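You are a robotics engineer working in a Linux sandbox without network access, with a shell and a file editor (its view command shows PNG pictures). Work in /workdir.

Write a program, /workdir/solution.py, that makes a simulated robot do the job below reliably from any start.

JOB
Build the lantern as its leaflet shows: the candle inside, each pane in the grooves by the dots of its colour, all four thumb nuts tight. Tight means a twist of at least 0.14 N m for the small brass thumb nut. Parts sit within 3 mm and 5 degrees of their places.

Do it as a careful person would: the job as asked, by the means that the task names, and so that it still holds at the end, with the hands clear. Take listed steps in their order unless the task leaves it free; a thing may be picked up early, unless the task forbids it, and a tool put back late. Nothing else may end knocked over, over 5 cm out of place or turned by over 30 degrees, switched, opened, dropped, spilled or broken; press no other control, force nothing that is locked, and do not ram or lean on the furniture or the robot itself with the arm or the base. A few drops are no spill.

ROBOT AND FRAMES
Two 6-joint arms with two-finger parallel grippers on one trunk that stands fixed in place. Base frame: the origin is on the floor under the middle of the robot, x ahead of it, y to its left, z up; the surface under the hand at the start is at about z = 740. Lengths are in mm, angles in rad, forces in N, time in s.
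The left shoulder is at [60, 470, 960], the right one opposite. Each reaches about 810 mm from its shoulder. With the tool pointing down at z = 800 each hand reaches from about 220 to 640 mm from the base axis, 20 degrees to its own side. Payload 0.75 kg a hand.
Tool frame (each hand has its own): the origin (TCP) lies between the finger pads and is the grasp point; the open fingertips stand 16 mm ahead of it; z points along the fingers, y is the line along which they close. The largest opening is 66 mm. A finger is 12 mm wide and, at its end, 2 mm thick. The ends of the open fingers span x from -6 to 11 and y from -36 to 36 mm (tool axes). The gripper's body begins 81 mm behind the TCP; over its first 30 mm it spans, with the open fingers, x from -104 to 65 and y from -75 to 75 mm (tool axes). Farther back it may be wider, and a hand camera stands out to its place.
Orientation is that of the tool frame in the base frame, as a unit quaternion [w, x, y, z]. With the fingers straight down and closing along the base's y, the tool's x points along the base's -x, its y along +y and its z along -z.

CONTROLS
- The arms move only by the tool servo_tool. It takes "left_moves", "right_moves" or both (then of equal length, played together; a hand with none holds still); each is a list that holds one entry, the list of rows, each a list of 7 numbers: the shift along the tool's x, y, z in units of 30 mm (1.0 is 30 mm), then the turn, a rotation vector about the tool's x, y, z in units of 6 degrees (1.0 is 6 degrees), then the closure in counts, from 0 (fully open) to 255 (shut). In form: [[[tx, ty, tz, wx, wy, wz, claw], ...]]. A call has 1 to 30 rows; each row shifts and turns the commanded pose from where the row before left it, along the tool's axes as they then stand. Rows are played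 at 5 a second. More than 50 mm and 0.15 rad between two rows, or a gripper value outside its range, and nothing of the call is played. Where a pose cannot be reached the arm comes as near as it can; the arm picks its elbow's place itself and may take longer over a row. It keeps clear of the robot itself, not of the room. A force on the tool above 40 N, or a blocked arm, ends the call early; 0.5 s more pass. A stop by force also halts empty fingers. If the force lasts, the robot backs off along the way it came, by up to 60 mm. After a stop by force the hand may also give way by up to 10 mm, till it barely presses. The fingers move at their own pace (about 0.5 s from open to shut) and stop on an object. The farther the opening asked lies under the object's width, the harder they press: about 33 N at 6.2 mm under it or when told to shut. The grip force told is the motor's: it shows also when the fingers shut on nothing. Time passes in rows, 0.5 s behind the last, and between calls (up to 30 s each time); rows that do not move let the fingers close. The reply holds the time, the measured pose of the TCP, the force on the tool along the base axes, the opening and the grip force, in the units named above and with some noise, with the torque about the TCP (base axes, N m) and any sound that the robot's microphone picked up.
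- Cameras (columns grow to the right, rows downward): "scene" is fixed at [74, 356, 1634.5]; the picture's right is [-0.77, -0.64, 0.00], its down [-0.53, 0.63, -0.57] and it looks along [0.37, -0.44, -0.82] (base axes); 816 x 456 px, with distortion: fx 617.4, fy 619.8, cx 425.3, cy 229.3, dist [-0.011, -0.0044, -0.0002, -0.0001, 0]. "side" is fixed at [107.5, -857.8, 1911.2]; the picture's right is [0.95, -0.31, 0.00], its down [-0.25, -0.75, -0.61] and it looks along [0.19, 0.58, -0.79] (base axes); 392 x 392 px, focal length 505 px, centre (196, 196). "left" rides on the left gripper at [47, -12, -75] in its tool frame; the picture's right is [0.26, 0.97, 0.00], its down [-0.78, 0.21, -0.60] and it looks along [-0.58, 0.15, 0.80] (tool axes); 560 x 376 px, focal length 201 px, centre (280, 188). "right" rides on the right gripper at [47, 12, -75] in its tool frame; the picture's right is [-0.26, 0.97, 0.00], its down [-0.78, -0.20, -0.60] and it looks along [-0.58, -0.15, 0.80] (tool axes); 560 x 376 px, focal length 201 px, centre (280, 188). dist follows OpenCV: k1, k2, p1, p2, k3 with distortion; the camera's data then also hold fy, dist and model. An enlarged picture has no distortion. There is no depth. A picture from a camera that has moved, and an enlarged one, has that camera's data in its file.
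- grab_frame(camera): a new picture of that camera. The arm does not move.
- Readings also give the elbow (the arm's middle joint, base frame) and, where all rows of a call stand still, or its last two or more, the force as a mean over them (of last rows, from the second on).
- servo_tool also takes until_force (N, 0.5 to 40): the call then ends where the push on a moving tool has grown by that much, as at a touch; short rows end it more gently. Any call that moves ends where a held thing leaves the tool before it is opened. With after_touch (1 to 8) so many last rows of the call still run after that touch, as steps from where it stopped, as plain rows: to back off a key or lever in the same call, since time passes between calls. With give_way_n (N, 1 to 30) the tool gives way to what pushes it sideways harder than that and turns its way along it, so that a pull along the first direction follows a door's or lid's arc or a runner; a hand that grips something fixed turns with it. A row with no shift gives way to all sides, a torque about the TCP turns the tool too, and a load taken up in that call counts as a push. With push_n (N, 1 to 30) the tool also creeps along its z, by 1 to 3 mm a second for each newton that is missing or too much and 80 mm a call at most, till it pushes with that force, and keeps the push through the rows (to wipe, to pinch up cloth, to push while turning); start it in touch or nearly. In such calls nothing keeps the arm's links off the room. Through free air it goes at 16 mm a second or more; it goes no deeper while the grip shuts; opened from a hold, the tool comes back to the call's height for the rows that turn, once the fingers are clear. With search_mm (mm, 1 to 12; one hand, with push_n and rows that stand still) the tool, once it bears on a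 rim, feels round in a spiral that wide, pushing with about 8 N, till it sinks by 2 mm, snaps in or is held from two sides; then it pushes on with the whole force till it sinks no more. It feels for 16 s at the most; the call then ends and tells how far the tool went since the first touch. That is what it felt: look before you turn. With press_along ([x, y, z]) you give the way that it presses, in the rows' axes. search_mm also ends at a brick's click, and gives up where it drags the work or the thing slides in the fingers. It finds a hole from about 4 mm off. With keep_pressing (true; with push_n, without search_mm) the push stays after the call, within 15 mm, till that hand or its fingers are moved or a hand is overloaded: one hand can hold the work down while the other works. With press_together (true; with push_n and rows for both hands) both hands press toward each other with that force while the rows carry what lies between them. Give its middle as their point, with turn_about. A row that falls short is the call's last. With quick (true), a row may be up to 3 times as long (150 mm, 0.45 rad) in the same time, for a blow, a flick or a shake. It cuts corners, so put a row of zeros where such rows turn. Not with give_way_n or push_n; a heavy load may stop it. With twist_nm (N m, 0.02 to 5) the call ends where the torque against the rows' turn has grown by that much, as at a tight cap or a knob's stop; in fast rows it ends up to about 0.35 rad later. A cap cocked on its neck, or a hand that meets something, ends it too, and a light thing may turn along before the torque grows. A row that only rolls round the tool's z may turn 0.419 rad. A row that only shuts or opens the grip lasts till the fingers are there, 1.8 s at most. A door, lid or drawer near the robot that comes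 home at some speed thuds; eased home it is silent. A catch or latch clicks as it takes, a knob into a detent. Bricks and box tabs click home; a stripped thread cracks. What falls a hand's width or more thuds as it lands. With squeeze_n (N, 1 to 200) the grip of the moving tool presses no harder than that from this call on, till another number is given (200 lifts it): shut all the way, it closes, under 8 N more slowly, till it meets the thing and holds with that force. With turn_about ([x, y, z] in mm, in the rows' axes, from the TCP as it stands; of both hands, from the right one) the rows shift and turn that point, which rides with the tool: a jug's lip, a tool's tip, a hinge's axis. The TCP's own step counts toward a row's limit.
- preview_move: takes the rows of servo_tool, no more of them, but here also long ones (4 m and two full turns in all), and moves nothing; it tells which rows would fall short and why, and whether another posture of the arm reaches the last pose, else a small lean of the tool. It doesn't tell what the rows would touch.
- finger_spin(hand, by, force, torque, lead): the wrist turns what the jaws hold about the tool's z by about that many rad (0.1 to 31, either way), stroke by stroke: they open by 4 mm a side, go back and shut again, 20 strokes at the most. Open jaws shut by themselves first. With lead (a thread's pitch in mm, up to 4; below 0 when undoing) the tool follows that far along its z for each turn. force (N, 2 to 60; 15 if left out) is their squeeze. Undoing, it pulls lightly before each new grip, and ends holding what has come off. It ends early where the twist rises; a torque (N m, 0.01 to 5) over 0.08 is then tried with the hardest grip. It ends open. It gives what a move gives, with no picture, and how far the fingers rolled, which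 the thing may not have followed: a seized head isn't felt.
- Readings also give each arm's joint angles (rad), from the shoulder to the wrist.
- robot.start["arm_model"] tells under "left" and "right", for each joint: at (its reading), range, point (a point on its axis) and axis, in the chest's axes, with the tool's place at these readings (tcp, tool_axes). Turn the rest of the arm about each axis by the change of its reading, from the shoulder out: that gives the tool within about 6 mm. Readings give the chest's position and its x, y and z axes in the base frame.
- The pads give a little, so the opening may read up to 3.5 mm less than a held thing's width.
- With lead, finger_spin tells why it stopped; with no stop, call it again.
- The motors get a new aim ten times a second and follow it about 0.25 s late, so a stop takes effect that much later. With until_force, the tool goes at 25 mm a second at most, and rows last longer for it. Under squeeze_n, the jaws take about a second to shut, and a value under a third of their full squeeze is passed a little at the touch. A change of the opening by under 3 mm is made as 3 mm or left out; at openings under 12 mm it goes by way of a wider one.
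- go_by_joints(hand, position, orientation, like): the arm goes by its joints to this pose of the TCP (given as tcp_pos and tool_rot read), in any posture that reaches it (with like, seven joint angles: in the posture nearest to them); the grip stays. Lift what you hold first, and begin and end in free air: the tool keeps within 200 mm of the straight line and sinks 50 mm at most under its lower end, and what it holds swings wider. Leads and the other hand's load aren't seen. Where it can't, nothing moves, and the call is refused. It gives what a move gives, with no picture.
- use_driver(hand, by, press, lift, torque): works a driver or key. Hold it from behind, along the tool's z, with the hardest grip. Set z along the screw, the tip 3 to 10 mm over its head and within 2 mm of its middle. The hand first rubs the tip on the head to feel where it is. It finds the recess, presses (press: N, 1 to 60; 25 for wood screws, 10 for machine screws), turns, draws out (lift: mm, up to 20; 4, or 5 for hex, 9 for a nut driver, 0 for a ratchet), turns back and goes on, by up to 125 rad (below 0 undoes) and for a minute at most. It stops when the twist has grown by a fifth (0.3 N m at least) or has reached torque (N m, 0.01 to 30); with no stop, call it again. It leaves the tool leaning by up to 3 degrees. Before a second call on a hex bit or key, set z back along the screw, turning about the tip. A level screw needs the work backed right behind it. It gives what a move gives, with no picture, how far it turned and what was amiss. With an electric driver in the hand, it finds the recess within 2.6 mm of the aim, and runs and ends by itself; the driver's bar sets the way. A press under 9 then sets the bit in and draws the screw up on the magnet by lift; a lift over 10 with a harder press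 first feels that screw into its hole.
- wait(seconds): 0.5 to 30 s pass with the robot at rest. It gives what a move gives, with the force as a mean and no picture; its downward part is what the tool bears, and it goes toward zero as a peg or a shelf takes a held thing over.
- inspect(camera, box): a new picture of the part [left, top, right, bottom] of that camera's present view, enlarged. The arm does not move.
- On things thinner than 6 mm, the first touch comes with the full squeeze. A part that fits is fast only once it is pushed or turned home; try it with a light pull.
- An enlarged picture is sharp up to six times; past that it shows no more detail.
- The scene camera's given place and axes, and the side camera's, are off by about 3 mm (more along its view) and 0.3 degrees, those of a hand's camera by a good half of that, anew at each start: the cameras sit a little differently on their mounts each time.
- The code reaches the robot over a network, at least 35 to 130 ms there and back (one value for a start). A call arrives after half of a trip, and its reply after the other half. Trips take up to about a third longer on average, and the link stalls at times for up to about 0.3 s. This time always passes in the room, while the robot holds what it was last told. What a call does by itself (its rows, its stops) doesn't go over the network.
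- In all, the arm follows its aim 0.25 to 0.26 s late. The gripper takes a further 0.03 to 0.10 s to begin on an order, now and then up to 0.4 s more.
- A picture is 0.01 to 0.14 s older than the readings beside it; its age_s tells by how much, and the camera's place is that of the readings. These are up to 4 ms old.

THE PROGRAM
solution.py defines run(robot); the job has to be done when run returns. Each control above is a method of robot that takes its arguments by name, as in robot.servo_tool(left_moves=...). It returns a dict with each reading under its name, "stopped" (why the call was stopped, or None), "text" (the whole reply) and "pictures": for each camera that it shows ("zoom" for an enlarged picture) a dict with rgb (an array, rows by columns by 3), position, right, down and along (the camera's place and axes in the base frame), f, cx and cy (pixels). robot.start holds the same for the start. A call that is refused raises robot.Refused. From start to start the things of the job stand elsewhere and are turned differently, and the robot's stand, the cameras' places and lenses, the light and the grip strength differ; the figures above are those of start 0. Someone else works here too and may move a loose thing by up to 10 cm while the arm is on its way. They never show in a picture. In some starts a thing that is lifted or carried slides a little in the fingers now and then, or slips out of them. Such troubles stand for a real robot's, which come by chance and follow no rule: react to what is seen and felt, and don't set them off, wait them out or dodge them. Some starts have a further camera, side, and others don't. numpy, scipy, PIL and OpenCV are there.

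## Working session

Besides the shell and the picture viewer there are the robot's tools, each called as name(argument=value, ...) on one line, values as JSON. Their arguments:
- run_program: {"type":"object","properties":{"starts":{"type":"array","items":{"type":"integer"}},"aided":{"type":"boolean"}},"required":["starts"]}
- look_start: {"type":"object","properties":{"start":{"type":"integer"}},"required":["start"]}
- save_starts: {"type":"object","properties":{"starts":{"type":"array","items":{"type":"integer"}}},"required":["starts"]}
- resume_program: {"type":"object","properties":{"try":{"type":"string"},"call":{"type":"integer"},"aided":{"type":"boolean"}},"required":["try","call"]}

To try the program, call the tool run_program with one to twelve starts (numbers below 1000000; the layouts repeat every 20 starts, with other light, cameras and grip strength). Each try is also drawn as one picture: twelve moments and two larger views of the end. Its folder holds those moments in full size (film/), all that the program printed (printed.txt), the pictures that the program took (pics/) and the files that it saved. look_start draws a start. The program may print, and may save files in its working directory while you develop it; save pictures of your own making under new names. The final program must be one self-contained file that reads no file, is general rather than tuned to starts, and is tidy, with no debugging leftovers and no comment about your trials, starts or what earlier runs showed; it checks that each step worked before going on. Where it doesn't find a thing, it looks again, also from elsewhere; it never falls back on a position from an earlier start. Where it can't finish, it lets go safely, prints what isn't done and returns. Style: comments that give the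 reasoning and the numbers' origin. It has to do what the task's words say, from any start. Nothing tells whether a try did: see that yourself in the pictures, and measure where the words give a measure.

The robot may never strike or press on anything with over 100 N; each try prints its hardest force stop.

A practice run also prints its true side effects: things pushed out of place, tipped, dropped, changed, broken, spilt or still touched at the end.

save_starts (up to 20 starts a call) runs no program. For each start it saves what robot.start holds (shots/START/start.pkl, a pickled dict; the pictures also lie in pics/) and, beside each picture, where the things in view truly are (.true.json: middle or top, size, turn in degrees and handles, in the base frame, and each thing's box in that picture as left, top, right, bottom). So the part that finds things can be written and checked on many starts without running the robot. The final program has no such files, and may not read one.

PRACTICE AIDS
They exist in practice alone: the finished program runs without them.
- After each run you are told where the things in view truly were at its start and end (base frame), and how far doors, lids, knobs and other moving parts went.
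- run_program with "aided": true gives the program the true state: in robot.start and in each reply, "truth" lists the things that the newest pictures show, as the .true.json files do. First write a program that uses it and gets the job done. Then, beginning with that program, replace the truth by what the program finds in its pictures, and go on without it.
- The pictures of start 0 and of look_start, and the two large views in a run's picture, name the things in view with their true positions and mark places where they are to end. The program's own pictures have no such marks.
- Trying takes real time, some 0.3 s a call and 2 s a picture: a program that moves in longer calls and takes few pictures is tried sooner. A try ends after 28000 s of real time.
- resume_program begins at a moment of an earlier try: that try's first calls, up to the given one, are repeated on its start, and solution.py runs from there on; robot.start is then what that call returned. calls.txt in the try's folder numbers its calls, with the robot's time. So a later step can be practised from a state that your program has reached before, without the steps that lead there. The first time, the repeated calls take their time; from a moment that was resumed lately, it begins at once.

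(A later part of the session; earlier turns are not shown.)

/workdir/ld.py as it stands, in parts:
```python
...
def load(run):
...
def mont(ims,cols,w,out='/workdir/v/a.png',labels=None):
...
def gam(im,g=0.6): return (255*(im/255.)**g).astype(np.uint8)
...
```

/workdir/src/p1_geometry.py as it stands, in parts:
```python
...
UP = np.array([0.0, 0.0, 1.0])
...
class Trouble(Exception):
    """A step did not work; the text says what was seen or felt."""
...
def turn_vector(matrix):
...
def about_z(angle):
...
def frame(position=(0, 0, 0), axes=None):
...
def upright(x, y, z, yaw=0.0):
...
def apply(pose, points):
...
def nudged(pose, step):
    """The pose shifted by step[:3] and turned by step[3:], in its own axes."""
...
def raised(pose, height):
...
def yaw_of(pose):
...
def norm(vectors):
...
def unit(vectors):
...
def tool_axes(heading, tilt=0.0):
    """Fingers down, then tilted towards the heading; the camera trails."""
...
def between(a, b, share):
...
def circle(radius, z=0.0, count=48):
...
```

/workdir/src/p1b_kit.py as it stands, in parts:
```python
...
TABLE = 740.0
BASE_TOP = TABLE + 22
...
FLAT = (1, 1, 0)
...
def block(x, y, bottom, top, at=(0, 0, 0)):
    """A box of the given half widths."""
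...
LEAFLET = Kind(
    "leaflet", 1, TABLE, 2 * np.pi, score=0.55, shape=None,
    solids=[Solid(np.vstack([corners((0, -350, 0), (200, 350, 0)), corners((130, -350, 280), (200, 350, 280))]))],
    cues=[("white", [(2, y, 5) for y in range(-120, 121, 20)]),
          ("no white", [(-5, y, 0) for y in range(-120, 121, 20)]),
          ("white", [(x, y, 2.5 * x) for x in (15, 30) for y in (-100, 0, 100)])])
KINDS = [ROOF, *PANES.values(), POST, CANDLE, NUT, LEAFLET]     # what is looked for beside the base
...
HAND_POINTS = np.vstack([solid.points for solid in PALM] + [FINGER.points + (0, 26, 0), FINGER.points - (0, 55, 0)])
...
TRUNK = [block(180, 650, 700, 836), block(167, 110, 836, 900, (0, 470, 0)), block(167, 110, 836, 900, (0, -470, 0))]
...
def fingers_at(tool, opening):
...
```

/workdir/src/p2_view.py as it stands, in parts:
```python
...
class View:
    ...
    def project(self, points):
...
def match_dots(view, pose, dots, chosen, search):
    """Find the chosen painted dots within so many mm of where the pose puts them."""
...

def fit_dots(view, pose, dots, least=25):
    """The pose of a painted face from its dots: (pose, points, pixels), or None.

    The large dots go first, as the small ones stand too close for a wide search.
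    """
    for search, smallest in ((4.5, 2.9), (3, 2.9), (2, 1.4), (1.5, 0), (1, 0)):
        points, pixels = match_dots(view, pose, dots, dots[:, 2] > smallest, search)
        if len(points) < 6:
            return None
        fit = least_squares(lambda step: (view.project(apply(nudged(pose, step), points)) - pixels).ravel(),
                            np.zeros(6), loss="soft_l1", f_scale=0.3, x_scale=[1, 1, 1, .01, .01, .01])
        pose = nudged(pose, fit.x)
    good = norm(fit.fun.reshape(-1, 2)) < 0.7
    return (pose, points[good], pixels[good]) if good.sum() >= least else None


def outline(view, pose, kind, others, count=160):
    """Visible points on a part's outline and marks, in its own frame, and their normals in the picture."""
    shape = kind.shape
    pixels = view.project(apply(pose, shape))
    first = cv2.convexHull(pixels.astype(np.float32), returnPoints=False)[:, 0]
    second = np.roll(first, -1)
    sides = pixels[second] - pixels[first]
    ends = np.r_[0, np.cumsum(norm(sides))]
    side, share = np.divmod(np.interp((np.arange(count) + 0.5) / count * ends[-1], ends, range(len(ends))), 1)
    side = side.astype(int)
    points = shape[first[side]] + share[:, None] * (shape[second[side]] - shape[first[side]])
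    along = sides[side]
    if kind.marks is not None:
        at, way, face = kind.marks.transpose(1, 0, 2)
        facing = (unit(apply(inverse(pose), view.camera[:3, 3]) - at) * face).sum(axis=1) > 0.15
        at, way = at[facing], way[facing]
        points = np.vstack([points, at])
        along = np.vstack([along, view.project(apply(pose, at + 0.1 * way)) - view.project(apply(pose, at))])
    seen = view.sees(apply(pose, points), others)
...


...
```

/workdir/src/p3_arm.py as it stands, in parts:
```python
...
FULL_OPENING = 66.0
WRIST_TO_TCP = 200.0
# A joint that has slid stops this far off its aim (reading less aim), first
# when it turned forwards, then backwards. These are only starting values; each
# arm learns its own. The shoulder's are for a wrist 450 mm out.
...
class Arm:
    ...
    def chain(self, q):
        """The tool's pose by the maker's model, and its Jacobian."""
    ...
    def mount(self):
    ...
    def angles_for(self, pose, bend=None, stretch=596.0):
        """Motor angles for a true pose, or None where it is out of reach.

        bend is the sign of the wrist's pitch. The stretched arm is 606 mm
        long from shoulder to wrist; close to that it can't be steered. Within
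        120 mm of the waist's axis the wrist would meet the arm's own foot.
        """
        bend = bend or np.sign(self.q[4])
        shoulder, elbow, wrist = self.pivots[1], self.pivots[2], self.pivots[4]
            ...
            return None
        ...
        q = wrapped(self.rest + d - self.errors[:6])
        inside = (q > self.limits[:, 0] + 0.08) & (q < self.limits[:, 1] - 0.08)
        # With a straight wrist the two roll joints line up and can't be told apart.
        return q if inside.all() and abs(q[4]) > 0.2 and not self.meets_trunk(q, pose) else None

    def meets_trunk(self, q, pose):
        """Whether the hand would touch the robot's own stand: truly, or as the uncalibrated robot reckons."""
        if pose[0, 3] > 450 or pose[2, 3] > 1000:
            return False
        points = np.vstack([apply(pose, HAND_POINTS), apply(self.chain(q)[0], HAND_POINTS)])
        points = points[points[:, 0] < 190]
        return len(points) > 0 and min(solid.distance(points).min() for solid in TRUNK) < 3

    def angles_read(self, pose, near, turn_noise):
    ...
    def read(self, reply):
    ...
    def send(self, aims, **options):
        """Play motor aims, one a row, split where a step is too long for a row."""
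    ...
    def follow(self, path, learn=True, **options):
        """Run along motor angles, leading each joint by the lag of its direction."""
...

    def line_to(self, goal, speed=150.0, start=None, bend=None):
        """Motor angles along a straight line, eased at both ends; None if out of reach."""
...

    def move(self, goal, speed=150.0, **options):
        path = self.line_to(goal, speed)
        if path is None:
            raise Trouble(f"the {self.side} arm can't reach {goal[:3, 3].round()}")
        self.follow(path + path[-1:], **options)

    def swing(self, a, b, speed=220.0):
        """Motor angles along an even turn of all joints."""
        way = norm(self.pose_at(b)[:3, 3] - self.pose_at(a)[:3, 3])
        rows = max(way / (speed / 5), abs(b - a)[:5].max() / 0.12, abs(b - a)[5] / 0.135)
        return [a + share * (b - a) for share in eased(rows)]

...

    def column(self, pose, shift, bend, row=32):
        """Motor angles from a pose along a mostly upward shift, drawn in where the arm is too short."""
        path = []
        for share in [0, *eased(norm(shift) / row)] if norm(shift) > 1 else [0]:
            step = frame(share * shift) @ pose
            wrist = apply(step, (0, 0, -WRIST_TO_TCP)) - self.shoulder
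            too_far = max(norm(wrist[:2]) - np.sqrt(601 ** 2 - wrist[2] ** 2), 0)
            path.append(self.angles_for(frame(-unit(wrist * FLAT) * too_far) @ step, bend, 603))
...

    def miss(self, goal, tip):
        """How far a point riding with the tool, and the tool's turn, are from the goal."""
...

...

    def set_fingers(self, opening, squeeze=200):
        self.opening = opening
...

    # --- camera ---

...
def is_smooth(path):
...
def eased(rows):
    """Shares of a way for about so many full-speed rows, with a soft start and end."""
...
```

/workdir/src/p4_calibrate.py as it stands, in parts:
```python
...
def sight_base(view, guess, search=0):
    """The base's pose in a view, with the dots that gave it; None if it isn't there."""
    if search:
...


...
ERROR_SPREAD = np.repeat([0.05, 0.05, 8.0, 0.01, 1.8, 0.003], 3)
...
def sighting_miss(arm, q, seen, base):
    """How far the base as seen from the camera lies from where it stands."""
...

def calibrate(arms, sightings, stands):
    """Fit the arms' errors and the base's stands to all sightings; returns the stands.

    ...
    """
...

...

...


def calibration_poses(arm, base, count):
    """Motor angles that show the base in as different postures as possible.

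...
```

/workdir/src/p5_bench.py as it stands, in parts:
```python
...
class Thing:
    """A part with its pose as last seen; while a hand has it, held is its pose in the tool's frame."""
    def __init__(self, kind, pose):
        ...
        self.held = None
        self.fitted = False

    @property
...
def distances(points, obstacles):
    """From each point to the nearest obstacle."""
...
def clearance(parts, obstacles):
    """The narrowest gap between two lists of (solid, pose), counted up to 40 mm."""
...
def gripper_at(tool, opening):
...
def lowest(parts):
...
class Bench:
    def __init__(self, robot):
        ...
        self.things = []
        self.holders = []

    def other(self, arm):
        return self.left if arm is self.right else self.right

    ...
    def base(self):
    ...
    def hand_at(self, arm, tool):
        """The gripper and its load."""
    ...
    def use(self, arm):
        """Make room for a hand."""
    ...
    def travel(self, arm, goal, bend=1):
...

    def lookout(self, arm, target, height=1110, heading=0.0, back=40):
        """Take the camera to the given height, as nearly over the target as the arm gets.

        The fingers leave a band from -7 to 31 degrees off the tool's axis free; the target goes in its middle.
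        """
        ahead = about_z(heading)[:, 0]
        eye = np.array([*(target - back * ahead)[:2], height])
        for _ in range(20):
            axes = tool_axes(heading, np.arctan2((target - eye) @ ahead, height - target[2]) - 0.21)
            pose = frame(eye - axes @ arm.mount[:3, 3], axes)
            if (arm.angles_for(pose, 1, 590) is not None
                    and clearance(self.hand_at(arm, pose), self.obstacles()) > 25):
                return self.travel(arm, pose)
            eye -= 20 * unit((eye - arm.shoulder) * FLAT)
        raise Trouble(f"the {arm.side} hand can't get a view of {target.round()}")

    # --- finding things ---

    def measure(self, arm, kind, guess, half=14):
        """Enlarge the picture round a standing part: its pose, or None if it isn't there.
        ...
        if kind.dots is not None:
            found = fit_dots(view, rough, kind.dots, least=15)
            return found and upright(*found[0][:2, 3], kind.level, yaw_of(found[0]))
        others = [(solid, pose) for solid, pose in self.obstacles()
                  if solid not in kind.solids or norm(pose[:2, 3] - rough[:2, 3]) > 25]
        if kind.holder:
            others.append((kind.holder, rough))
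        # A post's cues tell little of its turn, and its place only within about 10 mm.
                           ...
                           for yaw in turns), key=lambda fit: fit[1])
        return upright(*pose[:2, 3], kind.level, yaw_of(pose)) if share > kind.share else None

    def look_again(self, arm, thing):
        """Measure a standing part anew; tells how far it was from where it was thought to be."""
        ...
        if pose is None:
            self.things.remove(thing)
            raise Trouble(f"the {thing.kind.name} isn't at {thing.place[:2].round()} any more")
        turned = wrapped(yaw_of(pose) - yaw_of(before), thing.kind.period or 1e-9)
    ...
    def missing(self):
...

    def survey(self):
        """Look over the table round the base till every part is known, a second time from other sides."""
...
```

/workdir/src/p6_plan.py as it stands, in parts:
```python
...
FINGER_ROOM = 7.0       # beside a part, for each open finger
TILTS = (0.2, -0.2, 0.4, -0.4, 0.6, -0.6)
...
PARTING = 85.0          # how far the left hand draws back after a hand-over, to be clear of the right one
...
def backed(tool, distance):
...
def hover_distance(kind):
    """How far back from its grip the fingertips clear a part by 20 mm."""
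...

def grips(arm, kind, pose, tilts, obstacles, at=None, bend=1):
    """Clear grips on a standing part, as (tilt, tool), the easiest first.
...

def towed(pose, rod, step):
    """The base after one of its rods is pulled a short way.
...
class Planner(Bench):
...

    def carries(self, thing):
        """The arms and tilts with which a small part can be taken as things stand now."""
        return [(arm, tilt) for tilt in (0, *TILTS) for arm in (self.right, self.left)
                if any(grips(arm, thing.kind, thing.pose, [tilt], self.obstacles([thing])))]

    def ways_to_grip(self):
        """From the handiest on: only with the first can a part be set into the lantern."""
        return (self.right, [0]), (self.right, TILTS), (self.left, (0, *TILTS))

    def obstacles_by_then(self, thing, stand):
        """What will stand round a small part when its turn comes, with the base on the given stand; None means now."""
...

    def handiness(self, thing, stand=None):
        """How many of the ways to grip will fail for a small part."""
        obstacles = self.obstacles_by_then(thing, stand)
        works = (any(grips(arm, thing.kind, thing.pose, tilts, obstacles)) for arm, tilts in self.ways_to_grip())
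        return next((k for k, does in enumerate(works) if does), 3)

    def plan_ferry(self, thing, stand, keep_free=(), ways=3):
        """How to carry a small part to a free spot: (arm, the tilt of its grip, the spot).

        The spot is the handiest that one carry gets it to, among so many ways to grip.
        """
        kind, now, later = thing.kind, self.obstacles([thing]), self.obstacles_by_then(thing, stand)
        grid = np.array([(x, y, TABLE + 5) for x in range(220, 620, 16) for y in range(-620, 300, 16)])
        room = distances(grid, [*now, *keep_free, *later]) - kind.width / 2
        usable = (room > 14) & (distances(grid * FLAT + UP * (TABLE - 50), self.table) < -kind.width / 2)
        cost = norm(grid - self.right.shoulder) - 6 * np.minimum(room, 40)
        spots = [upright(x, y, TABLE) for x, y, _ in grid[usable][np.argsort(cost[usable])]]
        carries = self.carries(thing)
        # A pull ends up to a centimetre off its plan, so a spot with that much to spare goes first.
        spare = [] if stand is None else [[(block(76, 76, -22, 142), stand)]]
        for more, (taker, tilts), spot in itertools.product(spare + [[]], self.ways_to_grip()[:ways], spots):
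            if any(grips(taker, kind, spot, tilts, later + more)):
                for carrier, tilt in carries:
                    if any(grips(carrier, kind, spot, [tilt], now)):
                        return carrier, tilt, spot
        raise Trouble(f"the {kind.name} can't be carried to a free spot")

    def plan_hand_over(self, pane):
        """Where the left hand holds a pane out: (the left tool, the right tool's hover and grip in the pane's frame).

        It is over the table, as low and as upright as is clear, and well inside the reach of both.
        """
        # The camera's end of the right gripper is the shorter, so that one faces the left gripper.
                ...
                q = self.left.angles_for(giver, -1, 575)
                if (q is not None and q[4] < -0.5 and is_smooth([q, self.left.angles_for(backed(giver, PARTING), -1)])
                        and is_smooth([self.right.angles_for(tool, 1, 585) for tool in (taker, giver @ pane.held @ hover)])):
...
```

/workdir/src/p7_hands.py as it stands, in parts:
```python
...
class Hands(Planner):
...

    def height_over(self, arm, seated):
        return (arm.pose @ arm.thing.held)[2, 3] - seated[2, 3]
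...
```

View /workdir/v/a.png

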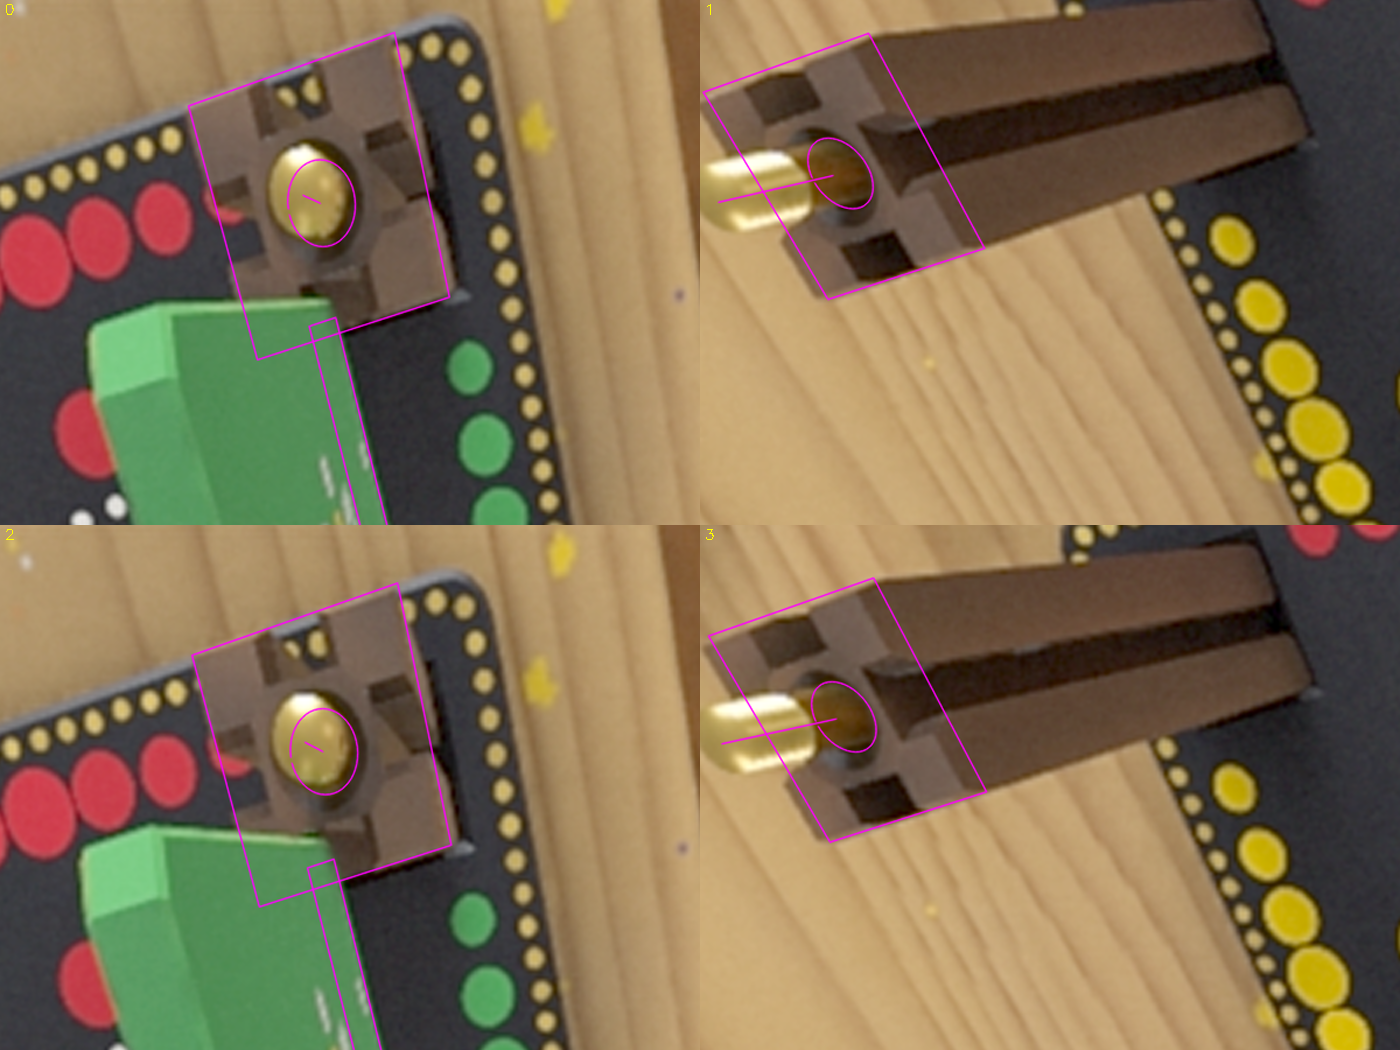

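```bash
cd /workdir && for s in 40 42 45 46; do echo == $s; grep -E 'look_at_load .* pane.*lean \[ ?-?[0-9]\.|height_over 10[0-9]|height_over 9[0-9]|look_at_base' runs/024_start$s/note.txt | awk '/pane/{f=1} f' | sed -E 's/look_at_load (.).* pane at \[(.*)\] foot \[(.*)\] lean.*\[(.*)\]/\1 at \2 ft \3 s\4/; s/look_at_base.*\] \[/B[/; s/height_over//; s/F \[.*//' | tr -s ' ' | cut -d' ' -f2- | tr '\n' ';' | cut -c1-1800; echo; done
```

```text
== 40
g at 12.6 -0.1 0. ft 10.2 -0.2 93. s0.88;B[94];g at 12.5 -0.1 0.2 ft 10.2 -0.1 93.2 s0.84;B[89];g at 12.5 -0.2 0.4 ft 10.4 -0.1 93.3 s0.86;109.8 off [ 0.7 -0.3 109.8 0.1 -0.6 -0. ] ;95.4 off [-1. -0.8 95.4 0. 1. -0.1] ;b at 11.9 -0.5 -2.4 ft 10.4 -0.4 90.6 s0.88;B[101];b at 11.9 -0.4 -2.7 ft 10.6 -0.2 90.3 s0.89;B[105];b at 12. -0.4 -2.6 ft 10.9 -0.1 90.4 s0.89;108.4 off [ 0.9 1.4 108.4 0.8 0. 0.1] ;95.0 off [ 1.6 -1.1 95. -0.8 -0.1 0.1] ;

== 42
g at 5.6 0.2 1. ft 6.5 0.6 94. s0.87;B[88];g at 5.5 0.3 1.3 ft 6.4 0.9 94.3 s0.75;B[88];g at 5.2 0.4 1.4 ft 7.6 0.9 94.4 s0.92;107.8 off [ 0.3 0.3 107.8 0.4 -0. 0.2] ;96.1 off [-2. -1. 96.1 -0.4 1.3 0.2] ;b at 11. -0. 0.8 ft 9. 0.7 93.8 s0.91;B[100];b at 11. 0.1 0.1 ft 8.8 0.9 93.1 s0.86;B[103];b at 11. 0.1 -0.1 ft 9.2 0.9 92.9 s0.89;91.0 off [-2.6 2.1 91. 1. 1.1 -0.1] ;y at 10.4 0.5 4. ft 10.5 0.6 97. s0.86;B[83];y at 10.3 0.5 3.2 ft 10.6 1.1 96.2 s0.66;B[83];y at 10.3 0.5 3.3 ft 10.6 1.1 96.3 s0.73;109.1 off [ 0.8 0.9 109.1 0.3 -0.5 -0.3] ;94.3 off [-1.6 -0.5 94.3 -0.6 0.8 -0.4] ;r at 10.9 0.2 2.2 ft 8.9 0.8 95.2 s0.78;return self.set_in(self.right, places, POST_TOP - 2 - BASE_TOP, self.look_at_base,;File "solution.py", line 1493, in look_at_base;

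== 45
g at 8.1 0.3 3.5 ft 8.1 0.4 96.5 s0.8;B[113];g at 8.3 0.3 3.6 ft 8.9 0.7 96.6 s0.86;B[114];g at 8.3 0.3 3.6 ft 8.9 0.8 96.6 s0.89;109.5 off [ 1.1 -0.9 109.5 -0.5 -0.3 0.2] ;104.5 off [ 0.5 -1.8 104.5 -0.1 0.2 0.1] ;B[112];g at 8.3 0.3 3. ft 8.2 1. 96. s0.82;B[112];g at 8.3 0.4 3.5 ft 8.1 0.8 96.5 s0.81;108.2 off [ 0.6 -0.6 108.2 -1.3 -0.7 -0.2] ;104.2 off [ 0.8 -1.4 104.2 -1.1 -0.5 -0.3] ;B[111];g at 8.3 0.4 3. ft 7.8 1. 96. s0.86;B[114];g at 8.4 0.4 3.3 ft 7.7 0.8 96.3 s0.84;108.1 off [ 1.4 -1.4 108.1 -0.4 -0.6 -0.3] ;104.8 off [ 1.6 -1.6 104.8 -0.2 -0.3 -0.3] ;B[111];g at 8.3 0.4 3. ft 7.9 1. 96. s0.89;B[113];g at 8.4 0.4 3.5 ft 7.8 0.8 96.5 s0.87;108.6 off [ 1.2 -0.9 108.6 -0.8 -0.4 -0. ] ;104.2 off [ -0.1 -1.8 104.2 -0.4 0.1 -0.2] ;return self.set_in(self.right, places, POST_TOP - 2 - BASE_TOP, self.look_at_base,;

== 46
g at 6.3 0.4 1.6 ft 11.9 0.6 94.4 s0.77;B[103];g at 6.6 0.4 1.6 ft 13.3 0.6 94.4 s0.86;B[104];g at 6.6 0.4 1.2 ft 13.3 0.6 94. s0.91;109.1 off [ -1.6 -0.1 109.1 -0.2 0.2 0.2] ;93.8 off [ 2.4 -1.2 93.8 -0.7 -2. 0.2] ;b at 6.6 0.3 2. ft 10.1 0.5 94.9 s0.88;B[107];b at 6.7 0.4 2.4 ft 10.4 0.7 95.3 s0.91;B[107];b at 6.7 0.3 2.3 ft 10.3 0.6 95.2 s0.87;109.5 off [ 0.1 -1.5 109.5 -1. 0.2 -0.2] ;92.3 off [ 1. 1.6 92.3 1. -0.4 -0.2] ;y at 10.5 -0. 1. ft 11.9 0.4 93.9 s0.91;B[27];y at 10.4 -0. 1.9 ft 12.1 0.6 94.8 s0.85;return self.set_in(self.right, places, POST_TOP - 2 - BASE_TOP, self.look_at_base,;File "solution.py", line 1493, in look_at_base;
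```

```bash
cd /workdir && cat > /tmp/v1.py <<'E'
import sys; sys.path.insert(0,'/workdir')
from ld import *
ims=[]
for s in (42,46):
    L=load(f'024_start{s}')['log']
    ims+=[gam(L[-2]['v'].rgb),gam(L[-1]['v'].rgb)]
    print([d[-1] and len(d[-1][1]) for d in L[-1]['dots']])
mont(ims,2,600)
E
python3 /tmp/v1.py
```

```text
[None, None]
[None, None]
```

View /workdir/v/a.png

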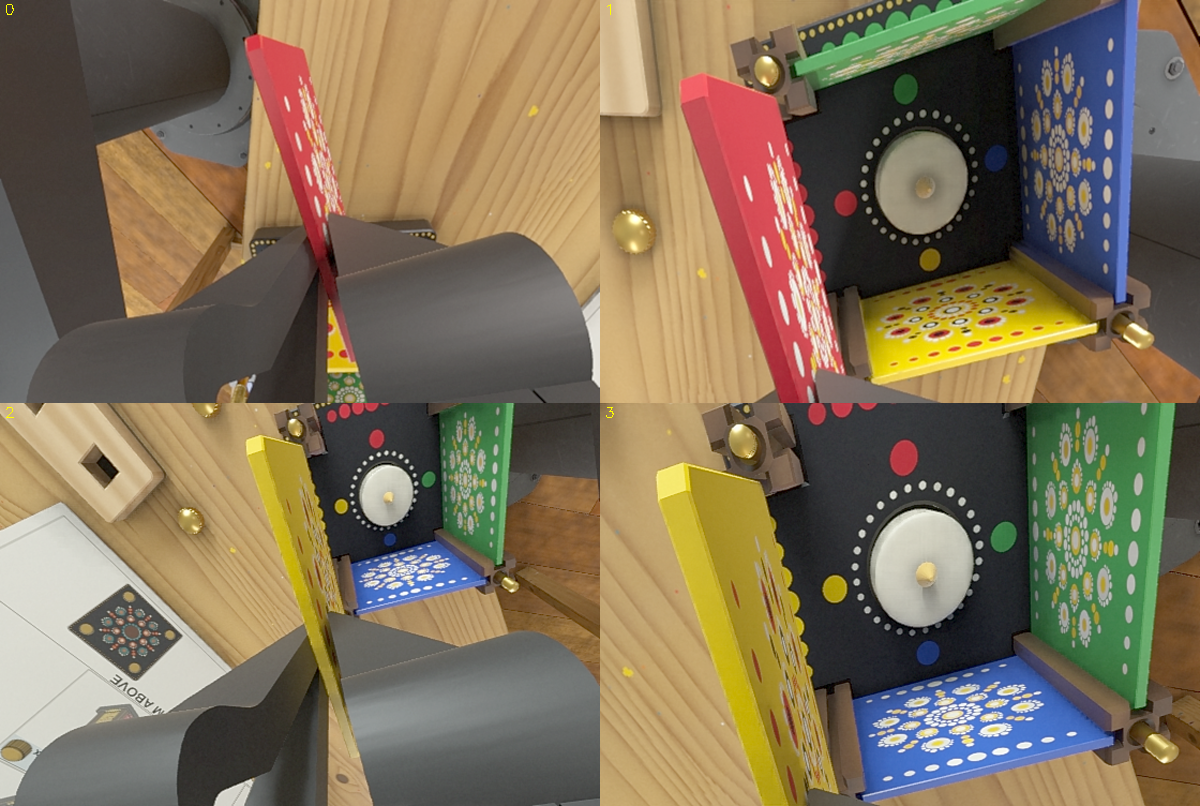

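```bash
cd /workdir && grep -h '!!' runs/024_start4*/note.txt | cut -c1-250 | head; for s in 40 41 42 43 44 45 46 47; do echo -n "$s: "; grep -E 'checkpoint' runs/024_start$s/note.txt | awk '{printf "%s@%s/%s ",$4,$6,$1}'; echo; done; grep -h -E 'look_at_load (nut|candle|post)' runs/024_start4*/note.txt | awk '{print $3,$0}' | sed -E 's/.*look_at_load ([a-z]+) at \[([^]]*)\].*w ([0-9.]+) (.*)/\1 \2 w\3 \4/' | tr -s ' ' | sort | awk 'NR%4==0' | tr '\n' ';'
```

```text
40: cal@109.2/[39|17] survey@197.4/[110|61] tow@222.7/[122|63] candle@308.1/[174|73] post0@344.8/[198|79] post1@381.2/[222|85] post2@416.8/[245|91] post3@454.3/[271|97] green@526.3/[313|106] blue@594.4/[352|115] checkpoint(b,name)@/TAG[0]=name; 
41: cal@96.7/[40|17] survey@178.8/[109|60] tow@202.3/[121|62] checkpoint(b,name)@/TAG[0]=name; 
42: cal@111.6/[43|18] survey@194.9/[117|65] tow@301.2/[188|79] candle@376.6/[242|93] post0@412.8/[266|99] post1@445.4/[288|105] post2@478.0/[311|111] post3@514.6/[336|117] green@587.0/[381|126] blue@655.5/[425|135] yellow@718.8/[463|144] checkpoint(b,name)@/TAG[0]=name; 
43: cal@116.1/[43|18] survey@197.9/[113|60] checkpoint(b,name)@/TAG[0]=name; 
44: cal@103.3/[39|17] survey@200.7/[118|66] checkpoint(b,name)@/TAG[0]=name; 
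45: cal@97.2/[39|17] survey@177.9/[111|62] tow@205.3/[124|64] candle@265.1/[166|74] post0@298.4/[190|80] post1@342.7/[217|86] post2@376.9/[242|92] post3@413.2/[267|98] checkpoint(b,name)@/TAG[0]=name; 
46: cal@100.3/[40|17] survey@184.4/[111|62] tow@262.2/[154|70] candle@328.5/[196|80] post0@360.7/[217|86] post1@395.0/[242|92] post2@430.9/[269|98] post3@467.6/[295|104] green@540.7/[340|114] blue@599.5/[378|123] checkpoint(b,name)@/TAG[0]=name; 
47: cal@108.2/[40|17] survey@197.0/[112|62] tow@349.0/[204|80] checkpoint(b,name)@/TAG[0]=name; 
candle -0.4 0.1 11.8 w36.4 [1.0];candle -0.8 0.3 12.7 w36.2 [0.99];candle -1.4 -0.7 12.9 w36.0 [0.94];candle 0.3 0.5 12.3 w36.1 [0.99];candle 0.4 0.2 12.8 w36.2 [0.92];nut -0.2 -0.8 15. w18.5 [0.89];nut -0.3 -1. 15.3 w18.5 [0.84];nut -0.7 0.3 14.4 w18.7 [0.82];nut -1.2 -1. 14.2 w18.8 [0.79];nut -1.5 -1. 13.9 w18.5 [0.79];nut 0.1 -0.2 14. w18.5 [0.9];nut 1.8 -0.5 15.4 w18.5 [0.7];post -0.2 -0.6 0.5 w17.1 [0.8];post -0.3 0.3 -0.2 w17.2 [0.73];post -0.5 0.4 0.7 w17.2 [0.76];post -1. -0.5 -0. w16.8 [0.75];post 0. 0.2 -0.1 w16.9 [0.83];post 0.1 0.7 0.6 w17.5 [0.79];post 0.2 0.7 -0.1 w17.2 [0.82];post 0.3 0.3 -0.6 w16.9 [0.76];post 0.3 0.7 -0.2 w17.2 [0.84];post 1.2 0. 1. w17.3 [0.78];post 1.3 0.4 0.2 w17.2 [0.76];post 1.7 0.7 -0.5 w17.2 [0.77];
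```

```bash
cd /workdir && python3 - <<'E'
def sub(path, pairs):
    s=open(path).read()
    for a,b in pairs:
        if isinstance(a,tuple):
            i=s.index(a[0]); j=s.index(a[1],i) if a[1] else len(s); s=s[:i]+b+s[j:]
        else:
            assert a in s,(path,a); s=s.replace(a,b)
    open(path,'w').write(s)
open('/workdir/ed.py','w').write('''def sub(path, pairs):
    path='/workdir/src/'+path; s=open(path).read()
    for a,b in pairs:
        if isinstance(a,tuple):
            i=s.index(a[0]); j=s.index(a[1],i) if a[1] else len(s); s=s[:i]+b+s[j:]
        else:
            assert a in s,(path,a); s=s.replace(a,b)
    open(path,'w').write(s)
''')
sub('src/p2_view.py',[(('def fit_dots(','def outline('),'''def fit_dots(view, guess, dots, least=15, level=False):
    """The pose of a painted face from its dots, or None if fewer than the least number show.

    The large dots go first, as the small ones stand too close for a wide search.
    A face known to be level needs fewer: its height and lean are then held to what a calibrated arm makes of them.
    """
    hold = 0.1 / np.array([50, 50, 0.5, 0.002, 0.002, 1]) * level
    step = np.zeros(6)
    for search, smallest in ((4.5, 2.9), (3, 2.9), (2, 1.4), (1.5, 0), (1, 0)):
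        points, pixels = match_dots(view, nudged(guess, step), dots, dots[:, 2] > smallest, search)
        if len(points) < (2 if level else 6):
            return None
        fit = least_squares(lambda x: np.r_[(view.project(apply(nudged(guess, x), points)) - pixels).ravel(), x * hold],
                            step, loss="soft_l1", f_scale=0.3, x_scale=[1, 1, 1, .01, .01, .01])
        step = fit.x
    return nudged(guess, step) if (norm(fit.fun[:-6].reshape(-1, 2)) < 0.7).sum() >= least else None


def fit_dots_near(view, guess, dots, least=15):
    """The same for a level face that may have been pushed by up to 15 mm."""
    for shift in [np.zeros(3), *circle(6, 0, 6), *circle(12, 0, 12)]:
        pose = fit_dots(view, guess @ frame(shift), dots, least, level=True)
        if pose is not None:
            return pose
    return None


''')])
sub('src/p3_arm.py',[
('''        bend is the sign of the wrist's pitch. The stretched arm is 606 mm
        long from shoulder to wrist; close to that it can't be steered. Within
        120 mm of the waist's axis the wrist would meet the arm's own foot.
''','''        bend is the sign of the wrist's pitch. The stretched arm is 606 mm
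        long from shoulder to wrist; close to that it can't be steered. Within
        120 mm of the waist's axis the wrist would meet the arm's own foot.
        Plans ask for less stretch than moves, and get more room at the other limits too.
'''),
('''        inside = (q > self.limits[:, 0] + 0.08) & (q < self.limits[:, 1] - 0.08)
        # With a straight wrist the two roll joints line up and can't be told apart.
        return q if inside.all() and abs(q[4]) > 0.2 and not self.meets_trunk(q, pose) else None

    def meets_trunk(self, q, pose):
        """Whether the hand would touch the robot's own stand: truly, or as the uncalibrated robot reckons."""
        if pose[0, 3] > 450 or pose[2, 3] > 1000:
            return False
        points = np.vstack([apply(pose, HAND_POINTS), apply(self.chain(q)[0], HAND_POINTS)])
        points = points[points[:, 0] < 190]
        return len(points) > 0 and min(solid.distance(points).min() for solid in TRUNK) < 3
''','''        room, gap = (0.12, 7) if stretch < FULL_STRETCH else (0.05, 0)
        inside = (q > self.limits[:, 0] + room) & (q < self.limits[:, 1] - room)
        # With a straight wrist the two roll joints line up and can't be told apart.
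        return q if inside.all() and abs(q[4]) > 0.2 and self.gap_to_trunk(q, pose) > gap else None

    def gap_to_trunk(self, q, pose):
        """How near the hand is to the robot's own stand: truly, or as the uncalibrated robot reckons."""
        if pose[0, 3] > 450 or pose[2, 3] > 1000:
            return np.inf
        points = np.vstack([apply(pose, HAND_POINTS), apply(self.chain(q)[0], HAND_POINTS)])
        points = points[points[:, 0] < 190]
        return min(solid.distance(points).min(initial=np.inf) for solid in TRUNK)

    def drawn_in(self, pose):
        """The pose, shifted towards the shoulder where the arm is too short for it."""
        wrist = apply(pose, (0, 0, -WRIST_TO_TCP)) - self.shoulder
        too_far = max(norm(wrist[:2]) - np.sqrt((FULL_STRETCH - 1) ** 2 - wrist[2] ** 2), 0)
        return frame(-unit(wrist * FLAT) * too_far) @ pose
'''),
("WRIST_TO_TCP = 200.0\n","WRIST_TO_TCP = 200.0\nFULL_STRETCH = 603.0\n"),
(('    def line_to(self','    def swing(self'),'''    def move(self, goal, speed=150.0, **options):
        """Along a straight line, eased at both ends."""
        start = self.pose
        rows = max(norm(goal[:3, 3] - start[:3, 3]) / (speed / 5),
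                   norm(turn_vector(goal[:3, :3] @ start[:3, :3].T)) / 0.11)
        path = [self.angles_for(self.drawn_in(between(start, goal, share)), None, FULL_STRETCH) for share in eased(rows)]
        if not is_smooth(path) or norm((self.drawn_in(goal) - goal)[:3, 3]) > 6:
            raise Trouble(f"the {self.side} arm can't reach {goal[:3, 3].round()}")
        self.follow(path + path[-1:], **options)

'''),
(('    def column(self','    def miss(self'),'''    def column(self, pose, shift, bend, row=32):
        """Motor angles from a pose along a mostly upward shift, or None."""
        shares = [0, *eased(norm(shift) / row)] if norm(shift) > 1 else [0]
        path = [self.angles_for(self.drawn_in(frame(share * shift) @ pose), bend, FULL_STRETCH) for share in shares]
        return path if is_smooth(path) else None

'''),
(('    def set_fingers(self','    # --- camera ---'),'''    def set_fingers(self, opening):
        self.opening = min(opening, FULL_OPENING)
        self.send([self.aim] * 2)

'''),
])
sub('src/p4_calibrate.py',[
('''    """The base's pose in a view, with the dots that gave it; None if it isn't there."""''','''    """The base's pose in a view, or None if it isn't there."""'''),
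(('def calibrate(arms','def calibration_poses'),'''def calibrate(arms, sightings, base):
    """Fit the arms' errors and the base's pose to all sightings: (that pose, the misses' size in units of their noise).

    A sighting is (arm, q, the base in the camera's frame).
    """
    def unpack(x):
        for k, arm in enumerate(arms):
            arm.errors = x[18 * k:18 * k + 18].copy()
        return upright(x[-3], x[-2], BASE_TOP, x[-1])

    def misses(x):
        pose = unpack(x)
        return np.concatenate([sighting_miss(*sighting, pose) for sighting in sightings]
                              + [arm.errors / ERROR_SPREAD for arm in arms])

    start = np.concatenate([arm.errors for arm in arms] + [[*base[:2, 3], yaw_of(base)]])
    fit = least_squares(misses, start, x_scale="jac", loss="soft_l1", f_scale=3, max_nfev=30)
    return unpack(fit.x), np.sqrt(np.mean(fit.fun ** 2))


''')])
sub('src/p5_bench.py',[
('''        self.fitted = False
''','''        self.fitted = False         # it is in the lantern
        self.done = False           # and needs no more work
'''),
('''        self.holders = []

''','''        self.holders = []
        self.lost = []              # where parts were when they went missing

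'''),
('''            found = fit_dots(view, rough, kind.dots, least=15)
            return found and upright(*found[0][:2, 3], kind.level, yaw_of(found[0]))
''','''            pose = fit_dots(view, rough, kind.dots)
            return None if pose is None else upright(*pose[:2, 3], guess[2, 3], yaw_of(pose))
'''),
('''        if kind.holder:
            others''','''        if kind.holder and guess[2, 3] > TABLE + 3:
            others'''),
("return upright(*pose[:2, 3], kind.level, yaw_of(pose)) if share","return upright(*pose[:2, 3], guess[2, 3], yaw_of(pose)) if share"),
('''    def look_again(self, arm, thing):''','''    def lose(self, thing, place):
        self.things.remove(thing)
        self.lost.append(place * FLAT + UP * (TABLE + 20))

    def look_again(self, arm, thing):'''),
('''            self.things.remove(thing)
            raise Trouble(f"the {thing.kind.name} isn't at''','''            self.lose(thing, thing.place)
            raise Trouble(f"the {thing.kind.name} isn't at'''),
(('    def lookout(self','    # --- finding things ---'),'''    def lookout(self, arm, target, height=1110, heading=0.0, back=40):
        """Take the camera to the given height, as nearly over the target as the arm gets; tells whether it could.

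        The fingers leave a band from -7 to 31 degrees off the tool's axis free; the target goes in its middle.
        """
        self.use(arm)
        ahead = about_z(heading)[:, 0]
        eye = np.array([*(target - back * ahead)[:2], height])
        for _ in range(20):
            axes = tool_axes(heading, np.arctan2((target - eye) @ ahead, height - target[2]) - 0.21)
            pose = frame(eye - axes @ arm.mount[:3, 3], axes)
            if (arm.angles_for(pose, 1, 590) is not None
                    and clearance(self.hand_at(arm, pose), self.obstacles()) > 25):
                self.travel(arm, pose)
                return True
            eye -= 20 * unit((eye - arm.shoulder) * FLAT)
        return False

'''),
(('    def survey(self):',None),'''    def survey(self, middle):
        """Look over the table till every part is known: first round where one went missing,
        then in rows to either side of the middle, and all that a second time from other sides."""
        for heading, shift, back in ((0, 0, 60), (0.5, 110, 140)):
            looks = [(arm, place, back) for place in self.lost
                     for arm in sorted(self.arms, key=lambda arm: norm(place - arm.shoulder))]
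            for arm, sideways in ((self.right, (-140, -360)), (self.left, (80, 300))):
                # The hand stays this side of the middle, as the leaflet stands behind it.
                looks += [(arm, middle * FLAT + (x, y + arm.sign * shift, TABLE + 30), max(back, x + 20))
                          for k, y in enumerate(sideways) for x in (-110, 20, 150)[::1 - 2 * k]]
            for arm, target, distance in looks:
                if self.missing() and self.lookout(arm, target, heading=-arm.sign * heading, back=distance):
                    self.search(arm, target, KINDS)
        if self.missing() == [LEAFLET]:     # it is only an obstacle: take all behind the parts for it
            edge = max(apply(pose, solid.points)[:, 0].max() for solid, pose in self.obstacles())
            self.things.append(Thing(LEAFLET, upright(edge + 10, middle[1], TABLE)))
        if self.missing():
            raise Trouble("not found: " + ", ".join(kind.name for kind in self.missing()))
        self.lost = []

'''),
])
sub('src/p6_plan.py',[
(('def grips(arm','def towed('),'''def holds(kind, tilts, at=None):
    """Ways to hold a part, as the tool's poses in its frame.

    The tool tilts only about the line on which the fingers close, so the pads stay upright.
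    at is another point to grip: how far off the middle, the way the fingers point, and how high.
    """
    lead, height = at or (0, kind.hold[0])
    tools = [backed(frame((lead * np.sign(tilt), 0, height), tool_axes(0, tilt)), kind.hold[1]) for tilt in tilts]
    # A tilted fingertip comes down on its corner.
    return [raised(tool, max(TABLE + 2.2 - kind.level - lowest(fingers_at(tool, 0)), 0)) for tool in tools]


def grips(arm, kind, pose, ways, obstacles, bend=1):
    """The tool's poses for clear grips on a standing part, held in one of the given ways; the easiest first."""
    hover, tight = hover_distance(kind), []
    headings = yaw_of(pose) + np.arange(0, 6.2, kind.period if kind.holder else np.pi / 8)
    for way in ways:
        found = []
        for heading in headings:
            tool = upright(*pose[:3, 3], heading) @ way
            q = arm.angles_for(tool, bend, 594)
            if q is not None and bend * q[4] > 0.4 and is_smooth([q, arm.angles_for(backed(tool, hover), bend, 602)]):
                found.append((0.3 * abs(q[5]) + abs(q[3]), tool))
        for _, tool in sorted(found, key=lambda option: option[0]):
            gap = clearance([part for back in (0, hover / 2, hover)
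                             for part in gripper_at(backed(tool, back), kind.width + 2 * FINGER_ROOM)], obstacles)
            if gap > 9:
                yield tool
            elif gap > 3.5:
                tight.append((gap, tool))
    for _, tool in sorted(tight, key=lambda option: -option[0]):
        yield tool


def can_grip(*arguments):
    return next(grips(*arguments), None) is not None


'''),
(('    def carries(self','    def obstacles_by_then'),'''    def carries(self, thing):
        """The arms and holds with which a small part can be taken as things stand now."""
        return [(arm, way) for way in holds(thing.kind, (0, *TILTS)) for arm in (self.right, self.left)
                if can_grip(arm, thing.kind, thing.pose, [way], self.obstacles([thing]))]

    def takers(self, kind):
        """Arms and holds from the handiest on: only with the first can a part be set into the lantern."""
        return (self.right, holds(kind, [0])), (self.right, holds(kind, TILTS)), (self.left, holds(kind, (0, *TILTS)))

'''),
(('    def handiness(self','    def plan_hand_over'),'''    def handiness(self, thing, stand=None):
        """How many of the takers will fail at a small part."""
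        obstacles = self.obstacles_by_then(thing, stand)
        works = (can_grip(arm, thing.kind, thing.pose, ways, obstacles) for arm, ways in self.takers(thing.kind))
        return next((k for k, does in enumerate(works) if does), 3)

    def free_spots(self, kind, obstacles):
        """Spots on the table with room for a part; roomy ones near the right arm first."""
        radius = norm(kind.shape[:, :2]).max()
        grid = np.array([(x, y, TABLE + 5) for x in range(220, 620, 16) for y in range(-620, 300, 16)])
        room = distances(grid, obstacles) - radius
        usable = (room > 14) & (distances(grid * FLAT + UP * (TABLE - 50), self.table) < -radius)
        cost = norm(grid - self.right.shoulder) - 6 * np.minimum(room, 40)
        return [upright(x, y, TABLE) for x, y, _ in grid[usable][np.argsort(cost[usable])]]

    def plan_ferry(self, thing, stand, keep_free, takers):
        """How to carry a small part to a free spot: (arm, hold, spot).

        The spot is the handiest that one carry gets it to, for the first so many takers.
        """
        kind, now, later = thing.kind, self.obstacles([thing]), self.obstacles_by_then(thing, stand)
        spots, carries = self.free_spots(kind, [*now, *keep_free, *later]), self.carries(thing)
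        # A pull ends up to a centimetre off its plan, so a spot with that much to spare goes first.
        spare = [] if stand is None else [[(block(76, 76, -22, 142), stand)]]
        for more, (taker, ways), spot in itertools.product(spare + [[]], self.takers(kind)[:takers], spots):
            if can_grip(taker, kind, spot, ways, later + more):
                for carrier, way in carries:
                    if can_grip(carrier, kind, spot, [way], now):
                        return carrier, way, spot
        raise Trouble(f"the {kind.name} can't be carried to a free spot")

'''),
("self.left.angles_for(backed(giver, PARTING), -1)","self.left.angles_for(backed(giver, PARTING + 10), -1)"),
])
E
```

```text
(no output)
```

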